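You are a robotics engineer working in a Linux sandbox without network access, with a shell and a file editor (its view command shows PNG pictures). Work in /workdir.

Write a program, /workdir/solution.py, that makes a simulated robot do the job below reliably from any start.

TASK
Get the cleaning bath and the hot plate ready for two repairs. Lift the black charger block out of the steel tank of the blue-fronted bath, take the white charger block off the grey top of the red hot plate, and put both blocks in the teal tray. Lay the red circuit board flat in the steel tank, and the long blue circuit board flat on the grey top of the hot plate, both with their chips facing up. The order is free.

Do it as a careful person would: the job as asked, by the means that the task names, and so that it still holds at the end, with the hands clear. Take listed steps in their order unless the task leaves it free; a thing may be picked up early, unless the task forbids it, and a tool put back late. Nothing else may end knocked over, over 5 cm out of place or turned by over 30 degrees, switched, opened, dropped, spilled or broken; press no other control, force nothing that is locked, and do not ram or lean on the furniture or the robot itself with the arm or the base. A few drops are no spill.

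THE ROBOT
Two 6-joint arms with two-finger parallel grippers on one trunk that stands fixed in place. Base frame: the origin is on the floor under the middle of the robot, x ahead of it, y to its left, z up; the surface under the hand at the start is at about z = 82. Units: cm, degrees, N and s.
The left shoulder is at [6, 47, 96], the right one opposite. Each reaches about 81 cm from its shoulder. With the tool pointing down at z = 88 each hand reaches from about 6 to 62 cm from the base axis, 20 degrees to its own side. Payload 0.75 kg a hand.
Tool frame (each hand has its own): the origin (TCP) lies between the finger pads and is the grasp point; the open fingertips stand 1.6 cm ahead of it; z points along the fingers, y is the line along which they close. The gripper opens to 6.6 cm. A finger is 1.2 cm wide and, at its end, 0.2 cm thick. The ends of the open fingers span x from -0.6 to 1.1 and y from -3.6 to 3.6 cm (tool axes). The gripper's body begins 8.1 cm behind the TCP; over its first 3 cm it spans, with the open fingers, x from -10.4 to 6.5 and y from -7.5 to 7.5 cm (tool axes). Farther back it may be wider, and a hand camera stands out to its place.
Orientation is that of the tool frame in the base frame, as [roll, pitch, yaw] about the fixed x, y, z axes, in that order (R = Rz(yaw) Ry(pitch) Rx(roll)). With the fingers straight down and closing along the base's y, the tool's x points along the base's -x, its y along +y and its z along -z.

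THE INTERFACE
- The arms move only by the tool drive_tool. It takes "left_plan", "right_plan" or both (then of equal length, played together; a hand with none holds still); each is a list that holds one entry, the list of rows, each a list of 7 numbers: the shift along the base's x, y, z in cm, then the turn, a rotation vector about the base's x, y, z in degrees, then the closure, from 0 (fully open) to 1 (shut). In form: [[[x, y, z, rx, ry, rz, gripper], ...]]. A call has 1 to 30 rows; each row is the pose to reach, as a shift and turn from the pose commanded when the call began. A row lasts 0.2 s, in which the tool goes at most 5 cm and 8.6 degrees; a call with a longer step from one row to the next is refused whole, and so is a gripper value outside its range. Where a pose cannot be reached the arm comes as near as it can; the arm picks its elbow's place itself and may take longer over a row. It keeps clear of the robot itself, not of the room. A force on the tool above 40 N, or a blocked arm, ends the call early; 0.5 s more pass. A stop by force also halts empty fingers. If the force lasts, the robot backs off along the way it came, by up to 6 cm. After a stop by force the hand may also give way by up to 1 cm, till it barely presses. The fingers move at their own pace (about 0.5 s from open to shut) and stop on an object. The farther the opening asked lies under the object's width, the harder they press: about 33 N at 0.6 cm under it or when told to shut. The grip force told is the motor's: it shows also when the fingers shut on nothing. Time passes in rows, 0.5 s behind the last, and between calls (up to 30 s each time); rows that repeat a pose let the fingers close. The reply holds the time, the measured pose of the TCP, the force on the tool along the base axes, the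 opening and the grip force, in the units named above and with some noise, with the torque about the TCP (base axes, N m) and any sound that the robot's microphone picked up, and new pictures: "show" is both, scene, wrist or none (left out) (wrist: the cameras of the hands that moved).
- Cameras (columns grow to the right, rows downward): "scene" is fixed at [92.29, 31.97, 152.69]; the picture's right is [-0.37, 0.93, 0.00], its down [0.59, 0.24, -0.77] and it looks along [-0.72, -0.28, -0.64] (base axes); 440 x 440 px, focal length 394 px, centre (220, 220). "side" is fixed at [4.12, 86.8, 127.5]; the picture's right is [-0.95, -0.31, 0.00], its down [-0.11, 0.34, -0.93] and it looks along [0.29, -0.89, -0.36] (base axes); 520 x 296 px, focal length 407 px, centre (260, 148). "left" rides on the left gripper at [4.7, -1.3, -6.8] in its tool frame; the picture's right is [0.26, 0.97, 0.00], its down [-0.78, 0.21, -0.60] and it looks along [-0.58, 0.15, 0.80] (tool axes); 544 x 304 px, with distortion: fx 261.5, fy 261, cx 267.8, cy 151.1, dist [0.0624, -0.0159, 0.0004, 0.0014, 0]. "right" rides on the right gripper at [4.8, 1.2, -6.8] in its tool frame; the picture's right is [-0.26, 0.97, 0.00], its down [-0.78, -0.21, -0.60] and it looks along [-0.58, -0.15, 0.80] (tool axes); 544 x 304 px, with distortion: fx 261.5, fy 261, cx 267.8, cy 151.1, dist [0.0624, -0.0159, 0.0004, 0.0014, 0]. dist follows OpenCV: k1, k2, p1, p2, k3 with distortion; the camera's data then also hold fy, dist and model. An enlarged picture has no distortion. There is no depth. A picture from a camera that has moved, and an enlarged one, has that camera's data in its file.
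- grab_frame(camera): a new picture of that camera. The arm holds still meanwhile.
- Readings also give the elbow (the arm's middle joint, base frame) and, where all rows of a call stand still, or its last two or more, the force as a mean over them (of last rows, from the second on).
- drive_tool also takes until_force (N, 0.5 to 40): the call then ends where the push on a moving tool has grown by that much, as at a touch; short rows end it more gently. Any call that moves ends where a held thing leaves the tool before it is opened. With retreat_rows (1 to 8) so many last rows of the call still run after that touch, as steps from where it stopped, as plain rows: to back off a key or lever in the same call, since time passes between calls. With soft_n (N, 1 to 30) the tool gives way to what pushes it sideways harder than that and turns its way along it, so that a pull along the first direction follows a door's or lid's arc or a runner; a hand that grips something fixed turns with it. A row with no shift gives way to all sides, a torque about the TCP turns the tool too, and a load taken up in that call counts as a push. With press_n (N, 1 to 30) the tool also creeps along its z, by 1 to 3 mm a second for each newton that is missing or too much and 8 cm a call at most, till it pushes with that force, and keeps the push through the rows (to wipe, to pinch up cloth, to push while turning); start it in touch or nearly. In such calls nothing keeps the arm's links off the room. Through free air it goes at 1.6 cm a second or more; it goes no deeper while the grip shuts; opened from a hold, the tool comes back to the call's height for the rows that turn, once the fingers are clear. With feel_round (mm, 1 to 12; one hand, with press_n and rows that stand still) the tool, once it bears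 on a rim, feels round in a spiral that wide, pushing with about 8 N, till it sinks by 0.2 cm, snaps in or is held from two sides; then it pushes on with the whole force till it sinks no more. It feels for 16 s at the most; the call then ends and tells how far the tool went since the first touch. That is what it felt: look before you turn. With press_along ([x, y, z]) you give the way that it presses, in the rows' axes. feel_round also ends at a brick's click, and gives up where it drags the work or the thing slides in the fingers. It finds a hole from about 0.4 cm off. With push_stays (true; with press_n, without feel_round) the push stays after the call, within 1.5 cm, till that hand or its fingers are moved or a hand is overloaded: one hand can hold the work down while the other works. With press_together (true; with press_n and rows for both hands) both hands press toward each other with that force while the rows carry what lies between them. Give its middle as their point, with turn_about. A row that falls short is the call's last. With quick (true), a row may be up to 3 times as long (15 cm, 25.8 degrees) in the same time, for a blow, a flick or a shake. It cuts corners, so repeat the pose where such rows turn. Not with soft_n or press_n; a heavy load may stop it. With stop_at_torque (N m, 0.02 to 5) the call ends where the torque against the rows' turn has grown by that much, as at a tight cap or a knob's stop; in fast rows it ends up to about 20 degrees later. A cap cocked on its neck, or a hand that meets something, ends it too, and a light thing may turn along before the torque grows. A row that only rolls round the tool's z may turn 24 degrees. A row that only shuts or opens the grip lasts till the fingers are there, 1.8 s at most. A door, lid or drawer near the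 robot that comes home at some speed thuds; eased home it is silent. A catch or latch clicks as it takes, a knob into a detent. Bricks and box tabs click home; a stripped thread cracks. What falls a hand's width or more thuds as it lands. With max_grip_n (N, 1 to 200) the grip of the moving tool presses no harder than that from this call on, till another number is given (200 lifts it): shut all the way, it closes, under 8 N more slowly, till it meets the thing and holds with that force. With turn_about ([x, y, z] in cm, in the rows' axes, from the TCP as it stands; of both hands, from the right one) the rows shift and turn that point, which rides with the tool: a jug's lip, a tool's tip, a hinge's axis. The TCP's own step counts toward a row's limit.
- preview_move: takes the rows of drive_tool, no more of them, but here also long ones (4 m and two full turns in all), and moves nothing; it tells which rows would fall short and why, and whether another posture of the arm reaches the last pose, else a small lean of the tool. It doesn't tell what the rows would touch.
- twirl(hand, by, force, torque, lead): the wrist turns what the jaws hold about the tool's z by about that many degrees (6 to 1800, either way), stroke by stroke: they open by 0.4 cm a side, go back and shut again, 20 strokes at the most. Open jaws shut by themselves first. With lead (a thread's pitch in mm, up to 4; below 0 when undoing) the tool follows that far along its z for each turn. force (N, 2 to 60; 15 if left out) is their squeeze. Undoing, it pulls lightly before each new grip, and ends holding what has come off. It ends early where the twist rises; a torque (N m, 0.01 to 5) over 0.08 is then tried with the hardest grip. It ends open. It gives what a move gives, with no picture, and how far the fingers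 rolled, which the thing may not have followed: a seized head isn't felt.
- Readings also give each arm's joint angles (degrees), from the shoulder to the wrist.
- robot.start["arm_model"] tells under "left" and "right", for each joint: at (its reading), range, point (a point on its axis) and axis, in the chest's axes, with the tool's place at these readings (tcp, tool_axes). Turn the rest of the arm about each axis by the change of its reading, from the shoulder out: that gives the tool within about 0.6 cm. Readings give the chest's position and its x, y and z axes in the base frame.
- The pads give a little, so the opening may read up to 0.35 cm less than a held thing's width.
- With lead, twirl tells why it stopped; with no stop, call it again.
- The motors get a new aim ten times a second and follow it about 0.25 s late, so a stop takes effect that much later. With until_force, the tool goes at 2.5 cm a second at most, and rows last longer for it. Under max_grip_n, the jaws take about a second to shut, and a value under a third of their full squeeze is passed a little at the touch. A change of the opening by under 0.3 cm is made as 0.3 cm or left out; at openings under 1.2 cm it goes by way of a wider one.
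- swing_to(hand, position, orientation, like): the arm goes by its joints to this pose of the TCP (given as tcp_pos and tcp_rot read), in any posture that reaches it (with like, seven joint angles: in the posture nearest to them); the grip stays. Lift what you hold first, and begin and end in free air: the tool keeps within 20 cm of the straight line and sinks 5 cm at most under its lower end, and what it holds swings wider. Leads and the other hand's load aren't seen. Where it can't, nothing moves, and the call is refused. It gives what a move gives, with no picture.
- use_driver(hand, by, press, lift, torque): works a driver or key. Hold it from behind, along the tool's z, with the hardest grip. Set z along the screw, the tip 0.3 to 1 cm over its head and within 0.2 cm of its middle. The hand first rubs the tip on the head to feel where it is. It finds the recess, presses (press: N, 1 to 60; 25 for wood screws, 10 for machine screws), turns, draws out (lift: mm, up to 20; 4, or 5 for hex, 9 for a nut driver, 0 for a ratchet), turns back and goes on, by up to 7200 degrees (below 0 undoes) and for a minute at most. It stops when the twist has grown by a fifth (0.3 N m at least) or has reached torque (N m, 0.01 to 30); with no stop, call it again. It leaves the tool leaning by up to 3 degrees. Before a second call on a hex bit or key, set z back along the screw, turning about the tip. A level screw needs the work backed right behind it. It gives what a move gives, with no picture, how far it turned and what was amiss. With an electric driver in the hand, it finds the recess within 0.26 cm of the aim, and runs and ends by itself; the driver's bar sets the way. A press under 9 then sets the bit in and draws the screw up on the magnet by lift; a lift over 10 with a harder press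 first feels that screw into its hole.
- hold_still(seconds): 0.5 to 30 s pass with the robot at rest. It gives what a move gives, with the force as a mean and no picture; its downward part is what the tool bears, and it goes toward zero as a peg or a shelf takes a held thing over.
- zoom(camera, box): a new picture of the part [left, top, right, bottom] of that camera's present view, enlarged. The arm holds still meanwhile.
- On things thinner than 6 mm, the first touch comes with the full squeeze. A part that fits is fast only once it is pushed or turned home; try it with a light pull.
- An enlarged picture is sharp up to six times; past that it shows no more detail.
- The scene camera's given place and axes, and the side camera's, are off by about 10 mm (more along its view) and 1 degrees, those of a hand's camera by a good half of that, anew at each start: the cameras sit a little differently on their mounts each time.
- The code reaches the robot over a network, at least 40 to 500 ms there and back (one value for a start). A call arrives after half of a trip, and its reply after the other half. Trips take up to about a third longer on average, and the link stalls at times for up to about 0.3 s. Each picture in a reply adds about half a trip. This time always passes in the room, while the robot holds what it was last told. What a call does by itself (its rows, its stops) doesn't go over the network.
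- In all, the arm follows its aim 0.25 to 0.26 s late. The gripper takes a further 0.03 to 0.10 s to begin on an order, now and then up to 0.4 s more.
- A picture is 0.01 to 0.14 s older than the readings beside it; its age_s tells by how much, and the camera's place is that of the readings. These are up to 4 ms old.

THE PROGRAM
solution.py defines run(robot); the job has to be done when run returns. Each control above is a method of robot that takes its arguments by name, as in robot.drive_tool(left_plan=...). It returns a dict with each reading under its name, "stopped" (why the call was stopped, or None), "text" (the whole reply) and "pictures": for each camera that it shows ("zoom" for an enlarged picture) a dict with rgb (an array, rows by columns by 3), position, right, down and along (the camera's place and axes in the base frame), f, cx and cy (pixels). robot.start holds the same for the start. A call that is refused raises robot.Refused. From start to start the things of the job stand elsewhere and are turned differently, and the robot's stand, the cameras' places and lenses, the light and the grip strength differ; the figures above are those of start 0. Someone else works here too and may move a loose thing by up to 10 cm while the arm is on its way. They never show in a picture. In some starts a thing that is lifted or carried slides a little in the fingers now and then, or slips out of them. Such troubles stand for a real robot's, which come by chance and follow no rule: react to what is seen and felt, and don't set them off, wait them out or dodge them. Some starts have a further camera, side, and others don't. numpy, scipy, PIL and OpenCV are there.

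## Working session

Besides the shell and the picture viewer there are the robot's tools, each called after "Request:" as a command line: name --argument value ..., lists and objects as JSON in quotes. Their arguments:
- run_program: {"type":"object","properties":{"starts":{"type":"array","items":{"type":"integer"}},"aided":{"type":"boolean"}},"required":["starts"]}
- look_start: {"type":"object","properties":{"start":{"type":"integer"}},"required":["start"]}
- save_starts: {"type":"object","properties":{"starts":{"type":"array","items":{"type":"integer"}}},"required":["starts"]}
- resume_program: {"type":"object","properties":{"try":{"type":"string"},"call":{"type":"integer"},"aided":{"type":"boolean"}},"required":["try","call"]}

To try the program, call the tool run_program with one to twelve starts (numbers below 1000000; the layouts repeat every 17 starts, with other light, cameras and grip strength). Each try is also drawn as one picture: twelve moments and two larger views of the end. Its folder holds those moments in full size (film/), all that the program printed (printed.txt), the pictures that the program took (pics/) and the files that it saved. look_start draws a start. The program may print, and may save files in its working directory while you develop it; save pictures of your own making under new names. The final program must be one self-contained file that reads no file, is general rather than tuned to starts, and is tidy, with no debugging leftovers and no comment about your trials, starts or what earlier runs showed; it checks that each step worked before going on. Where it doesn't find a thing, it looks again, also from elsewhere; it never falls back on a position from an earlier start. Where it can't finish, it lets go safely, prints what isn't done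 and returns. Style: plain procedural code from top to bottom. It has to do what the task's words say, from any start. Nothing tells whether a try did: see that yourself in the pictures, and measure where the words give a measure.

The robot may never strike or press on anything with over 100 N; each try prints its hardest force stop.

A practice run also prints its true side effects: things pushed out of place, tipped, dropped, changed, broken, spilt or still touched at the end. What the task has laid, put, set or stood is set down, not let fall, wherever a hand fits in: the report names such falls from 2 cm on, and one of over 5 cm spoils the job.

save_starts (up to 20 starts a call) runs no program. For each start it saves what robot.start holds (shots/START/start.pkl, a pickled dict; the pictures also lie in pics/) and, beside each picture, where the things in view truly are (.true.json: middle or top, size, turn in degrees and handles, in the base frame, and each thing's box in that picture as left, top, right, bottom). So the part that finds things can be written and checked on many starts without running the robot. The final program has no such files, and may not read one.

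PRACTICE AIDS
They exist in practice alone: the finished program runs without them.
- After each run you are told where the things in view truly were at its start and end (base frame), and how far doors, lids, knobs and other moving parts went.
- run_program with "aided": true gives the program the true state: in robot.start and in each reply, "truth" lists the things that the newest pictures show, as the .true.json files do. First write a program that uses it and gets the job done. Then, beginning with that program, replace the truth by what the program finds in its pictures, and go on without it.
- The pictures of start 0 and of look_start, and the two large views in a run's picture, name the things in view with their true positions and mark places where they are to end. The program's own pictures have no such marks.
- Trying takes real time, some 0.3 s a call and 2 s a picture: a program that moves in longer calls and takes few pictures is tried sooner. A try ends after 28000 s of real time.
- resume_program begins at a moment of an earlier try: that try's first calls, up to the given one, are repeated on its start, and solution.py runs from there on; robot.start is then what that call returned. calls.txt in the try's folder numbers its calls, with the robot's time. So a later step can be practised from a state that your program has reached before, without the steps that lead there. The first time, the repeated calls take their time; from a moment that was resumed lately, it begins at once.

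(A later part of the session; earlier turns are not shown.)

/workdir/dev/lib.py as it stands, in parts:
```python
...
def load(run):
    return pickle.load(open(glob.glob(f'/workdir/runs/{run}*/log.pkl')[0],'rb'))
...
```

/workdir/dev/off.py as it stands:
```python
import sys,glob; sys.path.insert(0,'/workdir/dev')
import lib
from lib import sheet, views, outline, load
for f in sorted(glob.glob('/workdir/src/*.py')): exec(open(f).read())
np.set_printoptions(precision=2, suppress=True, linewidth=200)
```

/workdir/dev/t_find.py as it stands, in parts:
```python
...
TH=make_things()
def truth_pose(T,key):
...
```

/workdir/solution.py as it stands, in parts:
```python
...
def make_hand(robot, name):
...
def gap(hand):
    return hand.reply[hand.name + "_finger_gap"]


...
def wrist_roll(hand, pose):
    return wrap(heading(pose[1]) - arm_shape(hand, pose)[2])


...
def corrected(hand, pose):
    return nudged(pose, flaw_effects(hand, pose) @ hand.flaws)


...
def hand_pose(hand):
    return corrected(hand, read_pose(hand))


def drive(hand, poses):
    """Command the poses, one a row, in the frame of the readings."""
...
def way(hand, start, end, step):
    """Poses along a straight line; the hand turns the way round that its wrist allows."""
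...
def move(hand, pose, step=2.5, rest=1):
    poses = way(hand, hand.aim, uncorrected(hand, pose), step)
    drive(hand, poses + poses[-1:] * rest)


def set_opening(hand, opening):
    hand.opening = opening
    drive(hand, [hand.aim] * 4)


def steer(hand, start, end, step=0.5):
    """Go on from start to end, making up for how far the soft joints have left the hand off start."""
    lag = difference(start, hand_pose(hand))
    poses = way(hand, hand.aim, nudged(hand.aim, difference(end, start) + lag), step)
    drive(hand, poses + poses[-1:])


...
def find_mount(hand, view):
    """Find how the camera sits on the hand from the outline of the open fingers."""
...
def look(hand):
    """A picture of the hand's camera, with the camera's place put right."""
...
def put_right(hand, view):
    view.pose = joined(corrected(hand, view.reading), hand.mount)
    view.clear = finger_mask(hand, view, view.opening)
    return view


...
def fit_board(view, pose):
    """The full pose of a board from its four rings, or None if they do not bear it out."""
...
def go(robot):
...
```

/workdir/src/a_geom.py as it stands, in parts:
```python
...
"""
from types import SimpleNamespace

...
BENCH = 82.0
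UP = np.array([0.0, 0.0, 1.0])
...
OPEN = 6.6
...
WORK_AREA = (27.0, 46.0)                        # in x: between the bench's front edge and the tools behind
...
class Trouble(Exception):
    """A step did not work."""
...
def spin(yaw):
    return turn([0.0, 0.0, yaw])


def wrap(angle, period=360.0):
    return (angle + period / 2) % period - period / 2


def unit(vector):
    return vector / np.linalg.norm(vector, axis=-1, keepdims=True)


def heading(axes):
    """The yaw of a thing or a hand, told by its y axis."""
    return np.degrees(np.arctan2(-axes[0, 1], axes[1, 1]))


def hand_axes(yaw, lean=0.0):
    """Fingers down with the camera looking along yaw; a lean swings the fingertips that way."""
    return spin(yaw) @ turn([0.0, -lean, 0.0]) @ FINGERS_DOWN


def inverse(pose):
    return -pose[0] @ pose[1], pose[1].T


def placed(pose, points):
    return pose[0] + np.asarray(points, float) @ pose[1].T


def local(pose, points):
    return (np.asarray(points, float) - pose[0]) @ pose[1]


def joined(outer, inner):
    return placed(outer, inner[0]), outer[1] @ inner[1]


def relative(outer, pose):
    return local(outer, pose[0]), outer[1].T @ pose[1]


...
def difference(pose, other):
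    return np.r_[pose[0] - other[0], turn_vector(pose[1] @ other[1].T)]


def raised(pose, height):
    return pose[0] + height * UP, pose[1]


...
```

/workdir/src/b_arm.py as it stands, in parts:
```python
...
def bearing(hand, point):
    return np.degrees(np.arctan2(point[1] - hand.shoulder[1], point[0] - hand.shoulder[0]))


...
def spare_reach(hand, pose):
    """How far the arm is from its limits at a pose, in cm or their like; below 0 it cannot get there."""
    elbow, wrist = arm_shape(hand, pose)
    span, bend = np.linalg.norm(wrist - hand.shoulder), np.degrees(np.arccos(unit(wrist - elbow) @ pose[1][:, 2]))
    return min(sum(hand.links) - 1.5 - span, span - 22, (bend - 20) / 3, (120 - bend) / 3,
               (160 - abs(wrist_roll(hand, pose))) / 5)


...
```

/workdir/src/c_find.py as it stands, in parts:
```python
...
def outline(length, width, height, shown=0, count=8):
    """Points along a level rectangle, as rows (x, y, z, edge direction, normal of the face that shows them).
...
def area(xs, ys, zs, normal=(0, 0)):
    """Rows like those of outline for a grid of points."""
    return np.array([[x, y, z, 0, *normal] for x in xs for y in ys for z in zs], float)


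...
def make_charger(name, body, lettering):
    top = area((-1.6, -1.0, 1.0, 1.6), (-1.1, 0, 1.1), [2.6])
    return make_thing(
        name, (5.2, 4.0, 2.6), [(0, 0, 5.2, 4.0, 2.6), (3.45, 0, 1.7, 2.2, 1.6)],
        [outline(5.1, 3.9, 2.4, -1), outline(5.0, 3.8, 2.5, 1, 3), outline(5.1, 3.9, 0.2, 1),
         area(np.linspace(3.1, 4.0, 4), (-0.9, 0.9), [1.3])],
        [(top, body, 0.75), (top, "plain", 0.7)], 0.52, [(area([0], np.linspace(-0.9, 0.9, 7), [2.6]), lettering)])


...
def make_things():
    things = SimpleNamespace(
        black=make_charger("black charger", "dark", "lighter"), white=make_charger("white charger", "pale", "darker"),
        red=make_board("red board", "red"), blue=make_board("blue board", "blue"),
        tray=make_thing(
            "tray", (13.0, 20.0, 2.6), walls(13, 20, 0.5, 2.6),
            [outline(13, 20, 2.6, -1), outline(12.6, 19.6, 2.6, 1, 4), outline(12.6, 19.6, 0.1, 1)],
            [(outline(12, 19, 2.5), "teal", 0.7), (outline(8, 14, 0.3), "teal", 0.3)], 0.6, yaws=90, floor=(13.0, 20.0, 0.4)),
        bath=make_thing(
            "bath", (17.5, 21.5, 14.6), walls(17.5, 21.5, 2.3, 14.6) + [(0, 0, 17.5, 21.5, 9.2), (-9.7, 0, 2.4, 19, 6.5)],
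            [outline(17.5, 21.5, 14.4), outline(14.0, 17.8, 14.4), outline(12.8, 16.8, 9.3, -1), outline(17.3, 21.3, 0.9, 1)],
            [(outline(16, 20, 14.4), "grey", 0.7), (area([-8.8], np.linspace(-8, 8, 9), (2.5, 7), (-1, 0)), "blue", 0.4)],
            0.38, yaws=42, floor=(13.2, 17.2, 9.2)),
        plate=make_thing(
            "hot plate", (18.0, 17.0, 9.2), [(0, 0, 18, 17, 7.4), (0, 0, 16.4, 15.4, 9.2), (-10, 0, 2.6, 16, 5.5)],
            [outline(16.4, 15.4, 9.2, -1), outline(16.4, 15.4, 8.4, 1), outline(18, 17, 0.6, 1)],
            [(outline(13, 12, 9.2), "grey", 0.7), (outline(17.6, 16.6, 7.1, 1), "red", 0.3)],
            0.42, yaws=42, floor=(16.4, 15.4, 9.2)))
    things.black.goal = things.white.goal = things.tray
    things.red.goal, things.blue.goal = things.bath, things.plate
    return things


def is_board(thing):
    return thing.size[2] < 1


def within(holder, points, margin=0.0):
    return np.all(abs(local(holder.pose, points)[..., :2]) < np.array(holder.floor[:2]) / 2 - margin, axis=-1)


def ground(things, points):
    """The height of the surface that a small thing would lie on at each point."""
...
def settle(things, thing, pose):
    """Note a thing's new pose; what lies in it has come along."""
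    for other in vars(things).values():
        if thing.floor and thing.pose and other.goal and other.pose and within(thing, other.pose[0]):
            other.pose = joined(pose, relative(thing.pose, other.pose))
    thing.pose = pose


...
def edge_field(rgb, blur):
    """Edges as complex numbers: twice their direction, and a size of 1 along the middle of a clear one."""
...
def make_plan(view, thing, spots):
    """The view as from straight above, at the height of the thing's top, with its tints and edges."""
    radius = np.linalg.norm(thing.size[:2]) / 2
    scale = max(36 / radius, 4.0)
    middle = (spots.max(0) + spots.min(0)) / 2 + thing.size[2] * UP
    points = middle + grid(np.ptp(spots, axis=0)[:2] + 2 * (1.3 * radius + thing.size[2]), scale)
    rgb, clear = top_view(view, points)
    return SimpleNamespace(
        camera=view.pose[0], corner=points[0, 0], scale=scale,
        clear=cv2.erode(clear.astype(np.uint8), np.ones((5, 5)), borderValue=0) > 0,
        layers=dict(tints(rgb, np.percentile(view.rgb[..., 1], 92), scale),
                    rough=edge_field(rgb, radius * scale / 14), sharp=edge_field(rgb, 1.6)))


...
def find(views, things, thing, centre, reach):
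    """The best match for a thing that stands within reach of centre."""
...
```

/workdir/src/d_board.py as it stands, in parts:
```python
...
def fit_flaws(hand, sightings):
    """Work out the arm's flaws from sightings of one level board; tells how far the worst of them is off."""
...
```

```bash
cd /workdir && python3 - <<'E'
s=open('src/c_find.py').read()
s=s.replace("[outline(17.5, 21.5, 14.4), outline(14.0, 17.8, 14.4), outline(12.8, 16.8, 9.3, -1), outline(17.3, 21.3, 0.9, 1)]","[outline(17.5, 21.5, 14.3), outline(13.9, 17.7, 14.3), outline(12.4, 16.4, 9.2, -1), outline(17.3, 21.3, 0.9, 1)]")
s=s.replace("[outline(5.1, 3.9, 2.4, -1), outline(5.0, 3.8, 2.5, 1, 3), outline(5.1, 3.9, 0.2, 1),\n         area(np.linspace(3.1, 4.0, 4), (-0.9, 0.9), [1.3])]","[outline(5.1, 3.9, 2.4), outline(5.1, 3.9, 0.2, 1), area(np.linspace(3.1, 4.0, 5), (-0.9, 0.9), [1.3])]")
s=s.replace('edge_field(rgb, 1.6)','edge_field(rgb, 1.4)')
open('src/c_find.py','w').write(s)
E
cat > src/e_plan.py <<'E'


# ---------------------------------------------------------------- keeping clear

def hand_points(opening):
    """Points on the fingers, the gripper's body and the wrist, in the hand's frame."""
    fingers = [[x, side * (opening / 2 + 0.22 + 0.43 * height), -height] for height in np.arange(0, 9.7, 0.8)
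               for side in (-1, 1) for x in np.linspace(-0.5 - 0.35 * height, 0.5 + 0.21 * height, 3)]
    half = [(6.5, 0), (6.5, 3), (5, 5.5), (3.5, 7.5), (1, 7.5), (-1.5, 7.5), (-4.5, 7.5), (-6.5, 6), (-8.5, 5), (-10.4, 3.5), (-10.4, 1)]
    body = [[x, side * y, -height] for x, y in half for side in (-1, 1) for height in (8.6 if x > 6 else 9.7, 11.5, 13.5)]
    wrist = [spin(yaw) @ [5.0, 0, -height] for yaw in range(0, 360, 45) for height in (16, 19, 22, 25)]
    return np.array(fingers + body + wrist)


def obstacles(things, without, above):
    """The blocks of all other known things that stand higher than a level, as rows (x, y, length, width, top, yaw)."""
    rows = [[*placed(thing.pose, [x, y, 0])[:2], length, width, thing.pose[0][2] + top, np.radians(heading(thing.pose[1]))]
            for thing in vars(things).values() if thing.pose and thing is not without
            for x, y, length, width, top in thing.blocks]
    return np.array([row for row in rows + [[0, 0, 999, 999, BENCH, 0]] if row[4] > above + 0.2]).reshape(-1, 6)


def clearance(points, blocks):
    x, y, length, width, top, yaw = blocks.T[..., None]
    dx, dy = points[:, 0] - x, points[:, 1] - y
    gaps = np.maximum(abs(dx * np.cos(yaw) + dy * np.sin(yaw)) - length / 2, abs(dy * np.cos(yaw) - dx * np.sin(yaw)) - width / 2)
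    return np.maximum(gaps, points[:, 2] - top).min(initial=99.0)


def strain(hand, pose, room):
    """The cost of a pose of the hand that has this much room around it; endless if it cannot be taken."""
    spare = spare_reach(hand, pose)
    if spare < 0 or room < 0.35:
        return np.inf
    return 2 * max(2.2 - room, 0) ** 2 + 0.15 * max(5 - spare, 0) ** 2 + abs(wrist_roll(hand, pose)) / 150


def travel(hand, things, end):
    """Go over everything in the way to a pose, or to as near above it as leaves plenty of room."""
    points = hand_points(hand.opening)
    if hand.load:
        points = np.vstack([points, local(hand.grip, hand.load.points)])
    blocks = obstacles(things, hand.load, 0)
    poses = [hand.wish] + way(hand, hand.wish, end, 2.0)
    heights = np.array([pose[0][2] + next(lift for lift in np.arange(0, 99, 0.5) if clearance(placed(raised(pose, lift), points), blocks) > 3.4)
                        for pose in poses])
    last = heights[-1]
    heights = maximum_filter1d(np.minimum(np.maximum.accumulate(heights), np.maximum.accumulate(heights[::-1])[::-1]), 5)
    poses = [raised(pose, height - pose[0][2]) for pose, height in zip(poses, heights)]
    if heights[0] > hand.wish[0][2] + 1:
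        move(hand, poses[:1], 1.5)
    move(hand, poses[1:] + [raised(end, last - end[0][2])])


def approach(hand, pose, heights):
    """Come down on a pose by these heights above it, in short steps that the hand can follow closely."""
    for height in heights:
        while hand.wish[0][2] > pose[0][2] + height + 3.5:
            steer(hand, raised(pose, hand.wish[0][2] - pose[0][2] - 2.5))
        steer(hand, raised(pose, height))


# ---------------------------------------------------------------- looking around

def look_at(hand, things, spot, angle, distance):
    """Take a picture of a spot, with the hand turned by an angle from its plain way of facing it."""
    offset = [0.42 * (distance + 8.4) - 4.7, 0, distance]
    poses = [(spot - axes @ (offset * np.array([-1, 1, 1])), axes) for axes in
             (hand_axes(bearing(hand, spot) + part * angle, lean) for part in (1, 0.5, 0) for lean in (0, 10, 20, 30))]
    pose = next((pose for pose in poses if spare_reach(hand, pose) > 1), None)
    if pose is None:
        return None
    travel(hand, things, raised(pose, 1.5))
    move(hand, [raised(hand.wish, -1.5)], 1.0)
    return look(hand)


def park(hand, things):
    travel(hand, things, (np.array([22.0, 36.0 * hand.side, 110.0]), hand_axes(0)))


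def survey(hand, things):
    """Pictures of the hand's half of the bench from high up."""
    views = []
    move(hand, [raised(hand.wish, max(108 - hand.wish[0][2], 0))])
    for x, y, z, yaw in ((22, 36, 112, 0), (22, 29, 114, 0), (22, 22, 112, 0), (20, 8, 106, 0), (34, 20, 106, -80)):
        pose = np.array([x, y * hand.side, z], float), hand_axes(yaw * hand.side)
        travel(hand, things, raised(pose, 1.5))
        move(hand, [pose], 1.0)
        views.append(look(hand))
    return views


def calibrate(hand, things, views):
    """Learn where the hand and its camera truly are, from the fingertips and from views of the nearest board."""
    if find_mount(hand, views) < 0.6:
        raise Trouble(f"the {hand.name} camera does not show its fingertips")
    middle = np.array([36.0, 15.0 * hand.side, BENCH])
    matches = [(find([put_right(hand, view)], things, board, middle, 26), board) for view in views[2:] for board in (things.red, things.blue)]
    matches = [(match, board) for match, board in matches if match.pose]
    if not matches:
        raise Trouble(f"the {hand.name} camera sees no circuit board")
    match, board = max(matches, key=lambda pair: min(pair[0].score, 0.8) + 0.003 * hand.side * pair[0].pose[0][1])
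    spot, sightings = match.pose[0], []
    for angle in (30, 80, -30, -80, 0, 55, -55, 110, -110, 15, -15):
        view = look_at(hand, things, spot, angle * hand.side, 19.5)
        match = view and find([view], things, board, spot, 14)
        if match and match.score > 0.8 * board.sure:
            pose = fit_board(view, match.pose)
            spot = match.pose[0]
            if pose:
                sightings.append((view.reading, relative(corrected(hand, view.reading), pose)))
                while fit_flaws(hand, sightings) > 4.5 and len(sightings) > 1:
                    sightings.pop(0)
                spot = np.r_[joined(corrected(hand, view.reading), sightings[-1][1])[0][:2], BENCH]
                board.pose = spot, match.pose[1]
        if len(sightings) == 4:
            break
    if len(sightings) < 2:
        raise Trouble(f"the {hand.name} camera could not be set on the {board.name}")


def find_appliance(hand, things, views):
    """Find the appliance on the hand's half of the bench."""
    views, middle = [put_right(hand, view) for view in views[:3]], np.array([40.0, 28.0 * hand.side, BENCH])
    choices = [thing for thing in (things.bath, things.plate) if not thing.pose]
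    for count, angle in enumerate((0, -70, 50, -35, 25, 80, -100)):
        match, thing = max(((find(views, things, thing, middle, 18), thing) for thing in choices), key=lambda pair: pair[0].score)
        if count >= 3 and match.score > thing.sure:
            thing.pose = match.pose
            return thing
        spot = match.pose[0] + thing.size[2] * UP if match.pose else middle + 12 * UP
        views += filter(None, [look_at(hand, things, spot, angle * hand.side, 17)])
    raise Trouble(f"the {hand.name} camera finds no appliance")


def locate(hand, things, thing, guess):
    """Find a loose thing: at the guessed spot from several sides, then all over the hand's part of the bench."""
    sweep = [np.array([x, y * hand.side, BENCH]) for y in (10, -4, 22, 36, 48) for x in (30, 44)]
    spots, tried = [guess] * 3 + sweep * 2, []
    for angle in np.resize((0, 60, -60, 25, -100, 100, -25), 40):
        if not spots:
            break
        spot = spots.pop(0)
        spot = np.r_[spot[:2], ground(things, spot) if thing.goal else BENCH]
        view = look_at(hand, things, spot + thing.size[2] * UP, angle * hand.side, 11 if thing.goal else 20)
        match = view and find([view], things, thing, spot, 14)
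        if match and match.score > thing.sure and match.share > (0.75 if thing.goal else 0.6):
            return settle(things, thing, match.pose)
        if match and match.score > 0.7 * thing.sure and sum(np.linalg.norm(match.pose[0] - old) < 3 for old in tried) < 2:
            tried.append(match.pose[0])
            spots.insert(0, match.pose[0])
    raise Trouble(f"the {thing.name} is nowhere to be seen")


def confirm(hand, things, thing):
    """Look from where the hand is: is the thing still within a finger's width of its known place?"""
    match = find([look(hand)], things, thing, thing.pose[0], 2.0)
    if match.score < 0.85 * thing.sure * (0.7 + 0.3 / max(match.share, 0.3)) ** -1 or match.share < 0.2:
        return False
    swing = wrap(heading(match.pose[1]) - heading(thing.pose[1]), 180)
    if abs(swing) > 15:
        return False
    settle(things, thing, (match.pose[0], spin(swing) @ thing.pose[1]))
    return True


# ---------------------------------------------------------------- choosing grips and places

def grips(hand, things, thing, pose):
    """The ways to take a thing that lies at a pose, cheapest first, as (cost, hand's pose in the thing's frame, opening)."""
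    blocks, width = obstacles(things, thing, pose[0][2]), thing.size[1]
    leans, shifts, height = ((0, 8, -8), (0, 1, -1, 2, -2), 0.0) if is_board(thing) else ((0, 10, -10, 18, 25, 32), (0, 0.7, -0.7), 0.6)
    found = []
    for opening in (OPEN, width + 1.1):
        points = hand_points(opening)
        for flip, lean, shift in product((0, 180), leans, shifts):
            grip = np.array([shift, 0, height]), hand_axes(flip, lean)
            at = joined(pose, grip)
            cost = strain(hand, at, clearance(placed(at, points), blocks)) + abs(lean) * (0.3 if is_board(thing) else 0.03)
            found.append((cost + 0.6 * abs(shift) + 0.8 * (OPEN - opening), grip, opening))
    return sorted((entry for entry in found if entry[0] < np.inf), key=lambda entry: entry[0])


def best_place(hand, things, thing, grip):
    """The cost and pose of the best place for a thing, so gripped, in its goal."""
    holder = thing.goal
    level = BENCH + holder.floor[2]
    blocks = obstacles(things, thing, level)
    points = np.vstack([placed(grip, hand_points(thing.size[1] + 1.0)), thing.points])
    home = np.array([0.0, 0.0 if is_board(thing) else 5.0 * hand.side])
    spots = [home] if is_board(thing) else [np.array(spot) for spot in product((0, -1.3, 1.3), (-6, -5, -3.5, 0, 3.5, 5, 6))]
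    best = np.inf, None
    for spot, yaw in product(spots, range(0, 360, 10)):
        pose = np.r_[placed(holder.pose, [*spot, 0])[:2], level], spin(heading(holder.pose[1]) + yaw)
        at, cost = joined(pose, grip), 0.3 * np.linalg.norm(spot - home)
        if cost + strain(hand, at, 9) < best[0]:
            cost += strain(hand, at, clearance(placed(pose, points), blocks))
            best = min(best, (cost, pose), key=lambda entry: entry[0])
    return best


def best_grip(hand, things, thing, pose):
    """The cost, grip and opening that serve best both to take the thing and to put it in its goal."""
    best = np.inf, None, None
    for cost, grip, opening in grips(hand, things, thing, pose):
        if cost < best[0]:
            best = min(best, (cost + best_place(hand, things, thing, grip)[0], grip, opening), key=lambda entry: entry[0])
    return best


def best_slide(hand, things, thing):
    """How to slide a thing to where the fingers have room: the cost, the fingertips' pose on it, and the shift."""
    level = thing.pose[0][2]
    blocks, shut = obstacles(things, thing, level), hand_points(0.0)
    room = min(clearance(placed(thing.pose, thing.points), blocks) - 0.1, 0.8)
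    best = np.inf, None, None
    for distance, direction in product((2, 3.5, 5, 7, 9, 12), range(0, 360, 30)):
        shift = spin(direction)[:, 0] * distance
        end = thing.pose[0] + shift, thing.pose[1]
        if (0.25 * distance > best[0] or abs(end[0][0] - np.mean(WORK_AREA)) > max(np.ptp(WORK_AREA) / 2, abs(thing.pose[0][0] - np.mean(WORK_AREA)))
                or np.any(ground(things, placed(end, thing.points)) != level)
                or any(clearance(placed(thing.pose, thing.points) + part * shift, blocks) < room for part in (0.25, 0.5, 0.75, 1))):
            continue
        cost = 0.25 * distance + min((entry[0] for entry in grips(hand, things, thing, end)), default=np.inf)
        for yaw, lean in product(range(0, 360, 30) if cost < best[0] else (), (0, 10, 20, 30)):
            press = thing.pose[0] + thing.size[2] * UP, hand_axes(yaw, lean)
            total = cost + 0.02 * lean + max(strain(hand, at, clearance(placed(at, shut), blocks))
                                             for at in (press, (press[0] + shift, press[1])))
            best = min(best, (total, press, shift), key=lambda entry: entry[0])
    return best


# ---------------------------------------------------------------- handling the things

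def come_to(hand, things, thing, grip, opening):
    """Bring the fingertips to just above their place on a thing; False if it has moved meanwhile."""
    travel(hand, things, raised(joined(thing.pose, grip), 7))
    for height in (5.0, 2.2):
        approach(hand, joined(thing.pose, grip), [height + max(thing.size[2] - grip[0][2], 0)])
        if not confirm(hand, things, thing):
            return False
    set_opening(hand, opening)
    approach(hand, joined(thing.pose, grip), np.array([1.3, 0.6]) + max(thing.size[2] - grip[0][2], 0))
    return True


def back_off(hand):
    move(hand, [raised(hand.wish, 6)], 1.0)
    set_opening(hand, OPEN)


def holds(hand, thing):
    return abs(gap(hand) - thing.size[1] + 0.12) < 0.35


def slide(hand, things, thing, press, shift):
    """Slide a thing along with the shut fingertips on its middle."""
    if come_to(hand, things, thing, relative(thing.pose, press), 0.0):
        press = thing.pose[0] + thing.size[2] * UP, press[1]
        steer(hand, raised(press, -0.8), 0.2)
        drive(hand, way(hand, hand.aim, (hand.aim[0] + shift + unit(shift), hand.aim[1]), 0.4))
        hand.wish, thing.pose = (press[0] + shift, press[1]), (thing.pose[0] + shift, thing.pose[1])
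        back_off(hand)


def take(hand, things, thing):
    """Take a thing up, or else make it easier to take; hand.load tells which."""
    cost, grip, opening = best_grip(hand, things, thing, thing.pose)
    if cost > 8:
        sliding, press, shift = best_slide(hand, things, thing)
        if sliding + 3 < cost:
            return slide(hand, things, thing, press, shift)
    if grip is None:
        raise Trouble(f"the {hand.name} hand has no way to take the {thing.name}")
    if not come_to(hand, things, thing, grip, opening):
        return
    steer(hand, raised(joined(thing.pose, grip), -0.35 if is_board(thing) else 0.0), 0.25)
    set_opening(hand, thing.size[1] - 1.0)
    if not holds(hand, thing):
        set_opening(hand, opening)
        back_off(hand)
        raise Trouble(f"the fingers missed the {thing.name}")
    taken = relative(thing.pose, hand_pose(hand))
    hand.load, hand.grip = thing, (np.array([taken[0][0], 0.0, max(taken[0][2], 0.0) * (not is_board(thing))]), grip[1])
    move(hand, [raised(hand.wish, 5)], 0.6)


def put(hand, things, thing):
    """Set the load down in its goal and let go."""
    pose = best_place(hand, things, thing, hand.grip)[1]
    if pose is None:
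        raise Trouble(f"the {hand.name} hand has no way to put the {thing.name} in the {thing.goal.name}")
    inside = relative(thing.goal.pose, joined(pose, hand.grip))
    travel(hand, things, raised(joined(thing.goal.pose, inside), 8))
    if thing.goal is things.tray:
        approach(hand, joined(thing.goal.pose, inside), [6])
        if not confirm(hand, things, things.tray):
            return locate(hand, things, things.tray, things.tray.pose[0])
    at = joined(thing.goal.pose, inside)
    approach(hand, at, (2.5, 1.2))
    steer(hand, raised(at, -0.9), 0.25)
    if hand_pose(hand)[0][2] > at[0][2] + 1.0:
        raise Trouble(f"the {thing.name} met something on its way down")
    let_go(hand)


def let_go(hand):
    thing, hand.load = hand.load, None
    pose = joined(hand_pose(hand), inverse(hand.grip))
    thing.pose = pose[0], spin(heading(pose[1]))
    set_opening(hand, thing.size[1] + 1.0)
    back_off(hand)


def in_goal(thing):
    return np.all(within(thing.goal, placed(thing.pose, thing.points), 0.0 if thing.goal.name == "tray" else 0.1))


def deliver(hand, things, thing, guess):
    """Work on a thing until the camera shows it lying in its goal."""
    for _ in range(12):
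        try:
            if hand.load and not holds(hand, thing):
                let_go(hand)
            if not hand.load:
                locate(hand, things, thing, thing.pose[0] if thing.pose else guess)
                if in_goal(thing):
                    return True
                take(hand, things, thing)
            if hand.load:
                put(hand, things, thing)
        except Trouble as trouble:
            print(f"{thing.name}: {trouble}")
    return False


# ---------------------------------------------------------------- the job

def run(robot):
    things = make_things()
    hands = [make_hand(robot, name) for name in ("left", "right")]
    park(hands[1], things)
    jobs = []
    for hand in hands:
        views = survey(hand, things)
        calibrate(hand, things, views)
        appliance = find_appliance(hand, things, views)
        jobs.append((hand, appliance, *((things.black, things.red) if appliance is things.bath else (things.white, things.blue))))
        park(hand, things)
    for hand, appliance, charger, board in jobs:
        locate(hand, things, things.tray, things.tray.pose[0] if things.tray.pose else np.array([43.0, 4.0, BENCH]))
        if deliver(hand, things, charger, appliance.pose[0]):
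            deliver(hand, things, board, np.array([33.0, 10.0 * hand.side, BENCH]))
        park(hand, things)
E
sed -i 's/^from types import SimpleNamespace/from itertools import product\nfrom types import SimpleNamespace/' src/a_geom.py
cat > dev/dbg.py <<'E'


# ================================================================ DEBUG
import pickle, traceback, time
np.set_printoptions(precision=2, suppress=True, linewidth=200)
D = SimpleNamespace(views=[], finds=[], truth=None, clock=0, calls=0, log=[])
class Spy:
    def __init__(s, r):
        s.r, s.start, s.Refused = r, r.start, r.Refused; D.truth = r.start.get('truth'); D.truth0 = D.truth
    def __getattr__(s, n):
        def f(**kw):
            r = getattr(s.r, n)(**kw); D.calls += 1
            if r.get('truth'): D.truth = r['truth']
            D.clock = r.get('clock', D.clock)
            if n == 'drive_tool':
                D.log.append((D.calls, {k: v for k, v in r.items() if k not in ('pictures', 'truth')}, kw))
                if r['stopped'] or 'short' in r['text'] or 'sound' in r['text'].lower() or 'heard' in r['text'].lower():
                    say('!! TEXT', [l for l in r['text'].split('\n') if not l.startswith(('left_', 'right_', 'chest', 'clock'))], r['stopped'])
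            return r
        return f
def say(*a): print(f'[{D.calls:3d} {D.clock:5.0f}]', *a)
def ps(p): return 'None' if p is None else f'({p[0][0]:.1f},{p[0][1]:.1f},{p[0][2]:.1f}|{heading(p[1]):.0f})'
def wrapf(name, after=None, before=None):
    f = globals()[name]
    def g(*a, **k):
        if before: before(*a)
        t = time.process_time(); r = f(*a, **k); D.dt = time.process_time() - t
        if after: after(r, *a)
        return r
    globals()[name] = g
def _look(v, hand):
    v.index, v.hand, v.truth, v.call, v.load = len(D.views), hand.name, D.truth, D.calls, hand.load and hand.load.name; D.views.append(v)
def _find(r, views, things, thing, centre, reach):
    D.finds.append(dict(views=[(v.index, v.pose) for v in views], thing=thing.name, centre=centre, reach=reach, r=r, poses={k: t.pose for k, t in vars(things).items()}))
    say(f'  find {thing.name} v{[v.index for v in views]} r{reach} {r.score:.2f}/{r.share:.2f}', ps(r.pose), f'{D.dt:.1f}s')
def _steer(r, hand, pose, *a):
    n = hand.name; say('    steer', ps(pose), 'err', difference(hand_pose(hand), pose), 'F', hand.reply[n + '_force'])
wrapf('look', _look); wrapf('find', _find); wrapf('steer', _steer)
wrapf('set_opening', lambda r, h, o: say('    opening', round(o, 1), 'gap', gap(h), h.reply[h.name + '_finger_force'], ps(hand_pose(h))))
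wrapf('travel', lambda r, h, t, e: say('    travel', h.name, ps(e), '->', ps(h.wish), 'err', difference(hand_pose(h), h.wish), 'gap', gap(h)))
wrapf('find_mount', lambda r, h, v: say('mount', r, difference(h.mount, h.given_mount)))
wrapf('fit_flaws', lambda r, h, s: say('  flaws', len(s), round(r, 1), h.flaws))
wrapf('best_grip', lambda r, *a: say(f'grip {r[0]:.1f}', r[1] and (r[1][0], heading(r[1][1]).round(), np.degrees(np.arcsin((spin(-heading(r[1][1])) @ r[1][1])[0, 2])).round()), r[2], f'{D.dt:.1f}s'))
wrapf('best_slide', lambda r, *a: say(f'slide {r[0]:.1f}', ps(r[1]), r[2], f'{D.dt:.1f}s'))
wrapf('confirm', lambda r, h, ts, t: r or say('NOT CONFIRMED', t.name))
wrapf('let_go', lambda r, h: say('let go'))
wrapf('put', None, lambda h, ts, t: say('put', t.name, 'grip', h.grip[0], 'cost', round(best_place(h, ts, t, h.grip)[0], 1)))
wrapf('deliver', lambda r, h, ts, t, g: (say('DELIVERED' if r else 'FAILED', t.name, ps(t.pose)), D.summary.append(f"{t.name}:{'ok' if r else 'FAILED'}")))
D.summary = []
_run = run
def run(robot):
    try: _run(Spy(robot))
    except Exception: print(traceback.format_exc()); D.summary.append('CRASH')
    for v in D.views: v.rgb = v.rgb.astype('u1'); v.clear = v.clear.astype('u1')
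    pickle.dump(dict(views=D.views, finds=D.finds, truth=D.truth0, log=D.log), open('views.pkl', 'wb'))
    print('\n' * 40, D.summary, D.calls, 'calls', len(D.views), 'pictures')
E
cat > dev/build.sh <<'E'
cd /workdir
if [ "$1" = final ]; then cat src/*.py > solution.py; else cat src/*.py dev/dbg.py > solution.py; fi
python3 -m py_compile solution.py && wc -l solution.py
E
sh dev/build.sh
cat > /tmp/t.py <<'E'
exec(open('dev/t_find.py').read().split("key=sys.argv")[0])
import pickle,json
for s in range(17):
    st=pickle.load(open(f'shots/{s}/start.pkl','rb'))
    T={}
    for f in glob.glob(f'shots/{s}/pics/*.true.json'):
        for t in json.load(open(f))['things']: T[t['name'],tuple(t.get('centre',t.get('top')))]=t
    T=list(T.values()); R=SimpleNamespace(start=st); H=[make_hand(R,n) for n in('left','right')]
    for k in vars(TH):
        p=truth_pose(T,k); getattr(TH,k).pose=p and (p[0],spin(p[1]))
    out=f'{s:2d}'
    for h,k in((H[0],'black'),(H[0],'red'),(H[1],'white'),(H[1],'blue')):
        th=getattr(TH,k)
        if not th.pose: out+=' | none'; continue
        t0=time.time(); c,g,o=best_grip(h,TH,th,th.pose)
        out+=f' | {k} {c:4.1f}'
        if g:
            pl=best_place(h,TH,th,g); out+=f" s{g[0][0]:4.1f} l{np.degrees(np.arcsin((spin(-heading(g[1])) @ g[1])[0, 2])):3.0f} o{o:.1f} put {pl[0]:.1f} y{heading(joined(pl[1],g)[1]):4.0f}"
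        if c>8:
            c2,pr,sh=best_slide(h,TH,th); out+=f' SLIDE {c2:.1f} {sh}'
            if pr: out+=f" y{heading(pr[1]):.0f} l{np.degrees(np.arcsin((spin(-heading(pr[1])) @ pr[1])[0, 2])):3.0f}"
        out+=f' {time.time()-t0:.0f}s'
        if g: th.pose=pl[1]
    print(out)
E
python3 /tmp/t.py
```

```text
991 solution.py
 0 | black  0.6 s 0.0 l  0 o6.6 put 0.5 y -88 0s | red  inf SLIDE 1.3 [-3.5  0.   0. ] y-60 l  0 0s | white  3.5 s 0.0 l 25 o6.6 put 2.5 y  82 2s | blue  4.1 s 2.0 l  0 o6.6 put 0.0 y  30 0s
 1 | black  0.8 s 0.0 l  0 o6.6 put 0.7 y -90 0s | red  1.3 s 0.0 l  0 o6.6 put 0.7 y  -0 0s | white  3.3 s 0.0 l 25 o6.6 put 1.9 y  90 3s | blue  0.2 s 0.0 l  0 o6.6 put 0.0 y  30 0s
 2 | black  0.6 s 0.0 l  0 o6.6 put 0.5 y -90 0s | red  2.3 s 0.0 l  0 o6.6 put 0.8 y  -0 0s | white  2.3 s 0.0 l 18 o6.6 put 1.6 y  90 2s | blue  0.0 s 0.0 l  0 o6.6 put 0.0 y  30 0s
 3 | black  0.6 s 0.0 l  0 o6.6 put 0.5 y -90 0s | red  0.9 s 0.0 l  0 o6.6 put 0.8 y  -0 0s | white  2.4 s 0.0 l 18 o6.6 put 1.6 y  90 3s | blue  2.4 s-2.0 l  0 o6.6 put 0.0 y  30 0s
 4 | black  0.9 s 0.0 l  0 o6.6 put 0.7 y -90 0s | red  2.1 s 0.0 l  0 o5.7 put 0.8 y  -0 0s | white  2.3 s 0.0 l  0 o6.6 put 1.8 y  90 3s | blue  1.4 s 0.0 l  0 o6.6 put 0.0 y  20 0s
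 5 | black  0.7 s 0.0 l  0 o6.6 put 0.5 y -94 0s | red  3.0 s 0.0 l  0 o5.7 put 0.8 y  -0 0s | white  2.7 s 0.0 l 18 o6.6 put 1.6 y  86 3s | blue  2.5 s 2.0 l  0 o6.6 put 0.0 y  30 0s
 6 | black  0.7 s 0.0 l  0 o6.6 put 0.5 y -90 0s | red  1.4 s 0.0 l  0 o6.6 put 0.8 y  -0 0s | white  2.4 s 0.0 l 18 o6.6 put 1.6 y  90 2s | blue  6.1 s 0.0 l  0 o5.7 put 0.0 y  30 0s
 7 | black  0.8 s 0.0 l  0 o6.6 put 0.7 y -90 0s | red  1.2 s 0.0 l  0 o6.6 put 0.7 y  -0 0s | white  3.3 s 0.0 l 32 o6.6 put 1.7 y  90 4s | blue  0.3 s 0.0 l  0 o6.6 put 0.0 y  30 0s
 8 | black  0.7 s 0.0 l  0 o6.6 put 0.5 y -90 0s | red  1.1 s 0.0 l  0 o6.6 put 0.8 y  -0 0s | white  2.2 s 0.0 l 18 o6.6 put 1.6 y  90 2s | blue  0.6 s 0.0 l  0 o6.6 put 0.0 y  30 0s
 9 | black  0.8 s 0.0 l  0 o6.6 put 0.7 y -90 0s | red  1.3 s 0.0 l  0 o6.6 put 0.7 y  -0 0s | white  3.0 s 0.0 l 32 o6.6 put 1.7 y  90 3s | blue  6.7 s 0.0 l  0 o5.7 put 0.0 y  30 0s
10 | black  0.7 s 0.0 l  0 o6.6 put 0.5 y -90 0s | red  3.9 s-2.0 l  0 o6.6 put 0.8 y  -0 0s | white  2.2 s 0.0 l 18 o6.6 put 1.6 y  90 2s | blue  inf SLIDE 3.3 [-3.5   6.06  0.  ] y-60 l 20 0sTraceback (most recent call last):
  File "/tmp/t.py", line 10, in <module>
    p=truth_pose(T,k); getattr(TH,k).pose=p and (p[0],spin(p[1]))
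  File "<string>", line 11, in truth_pose
IndexError: list index out of range
```

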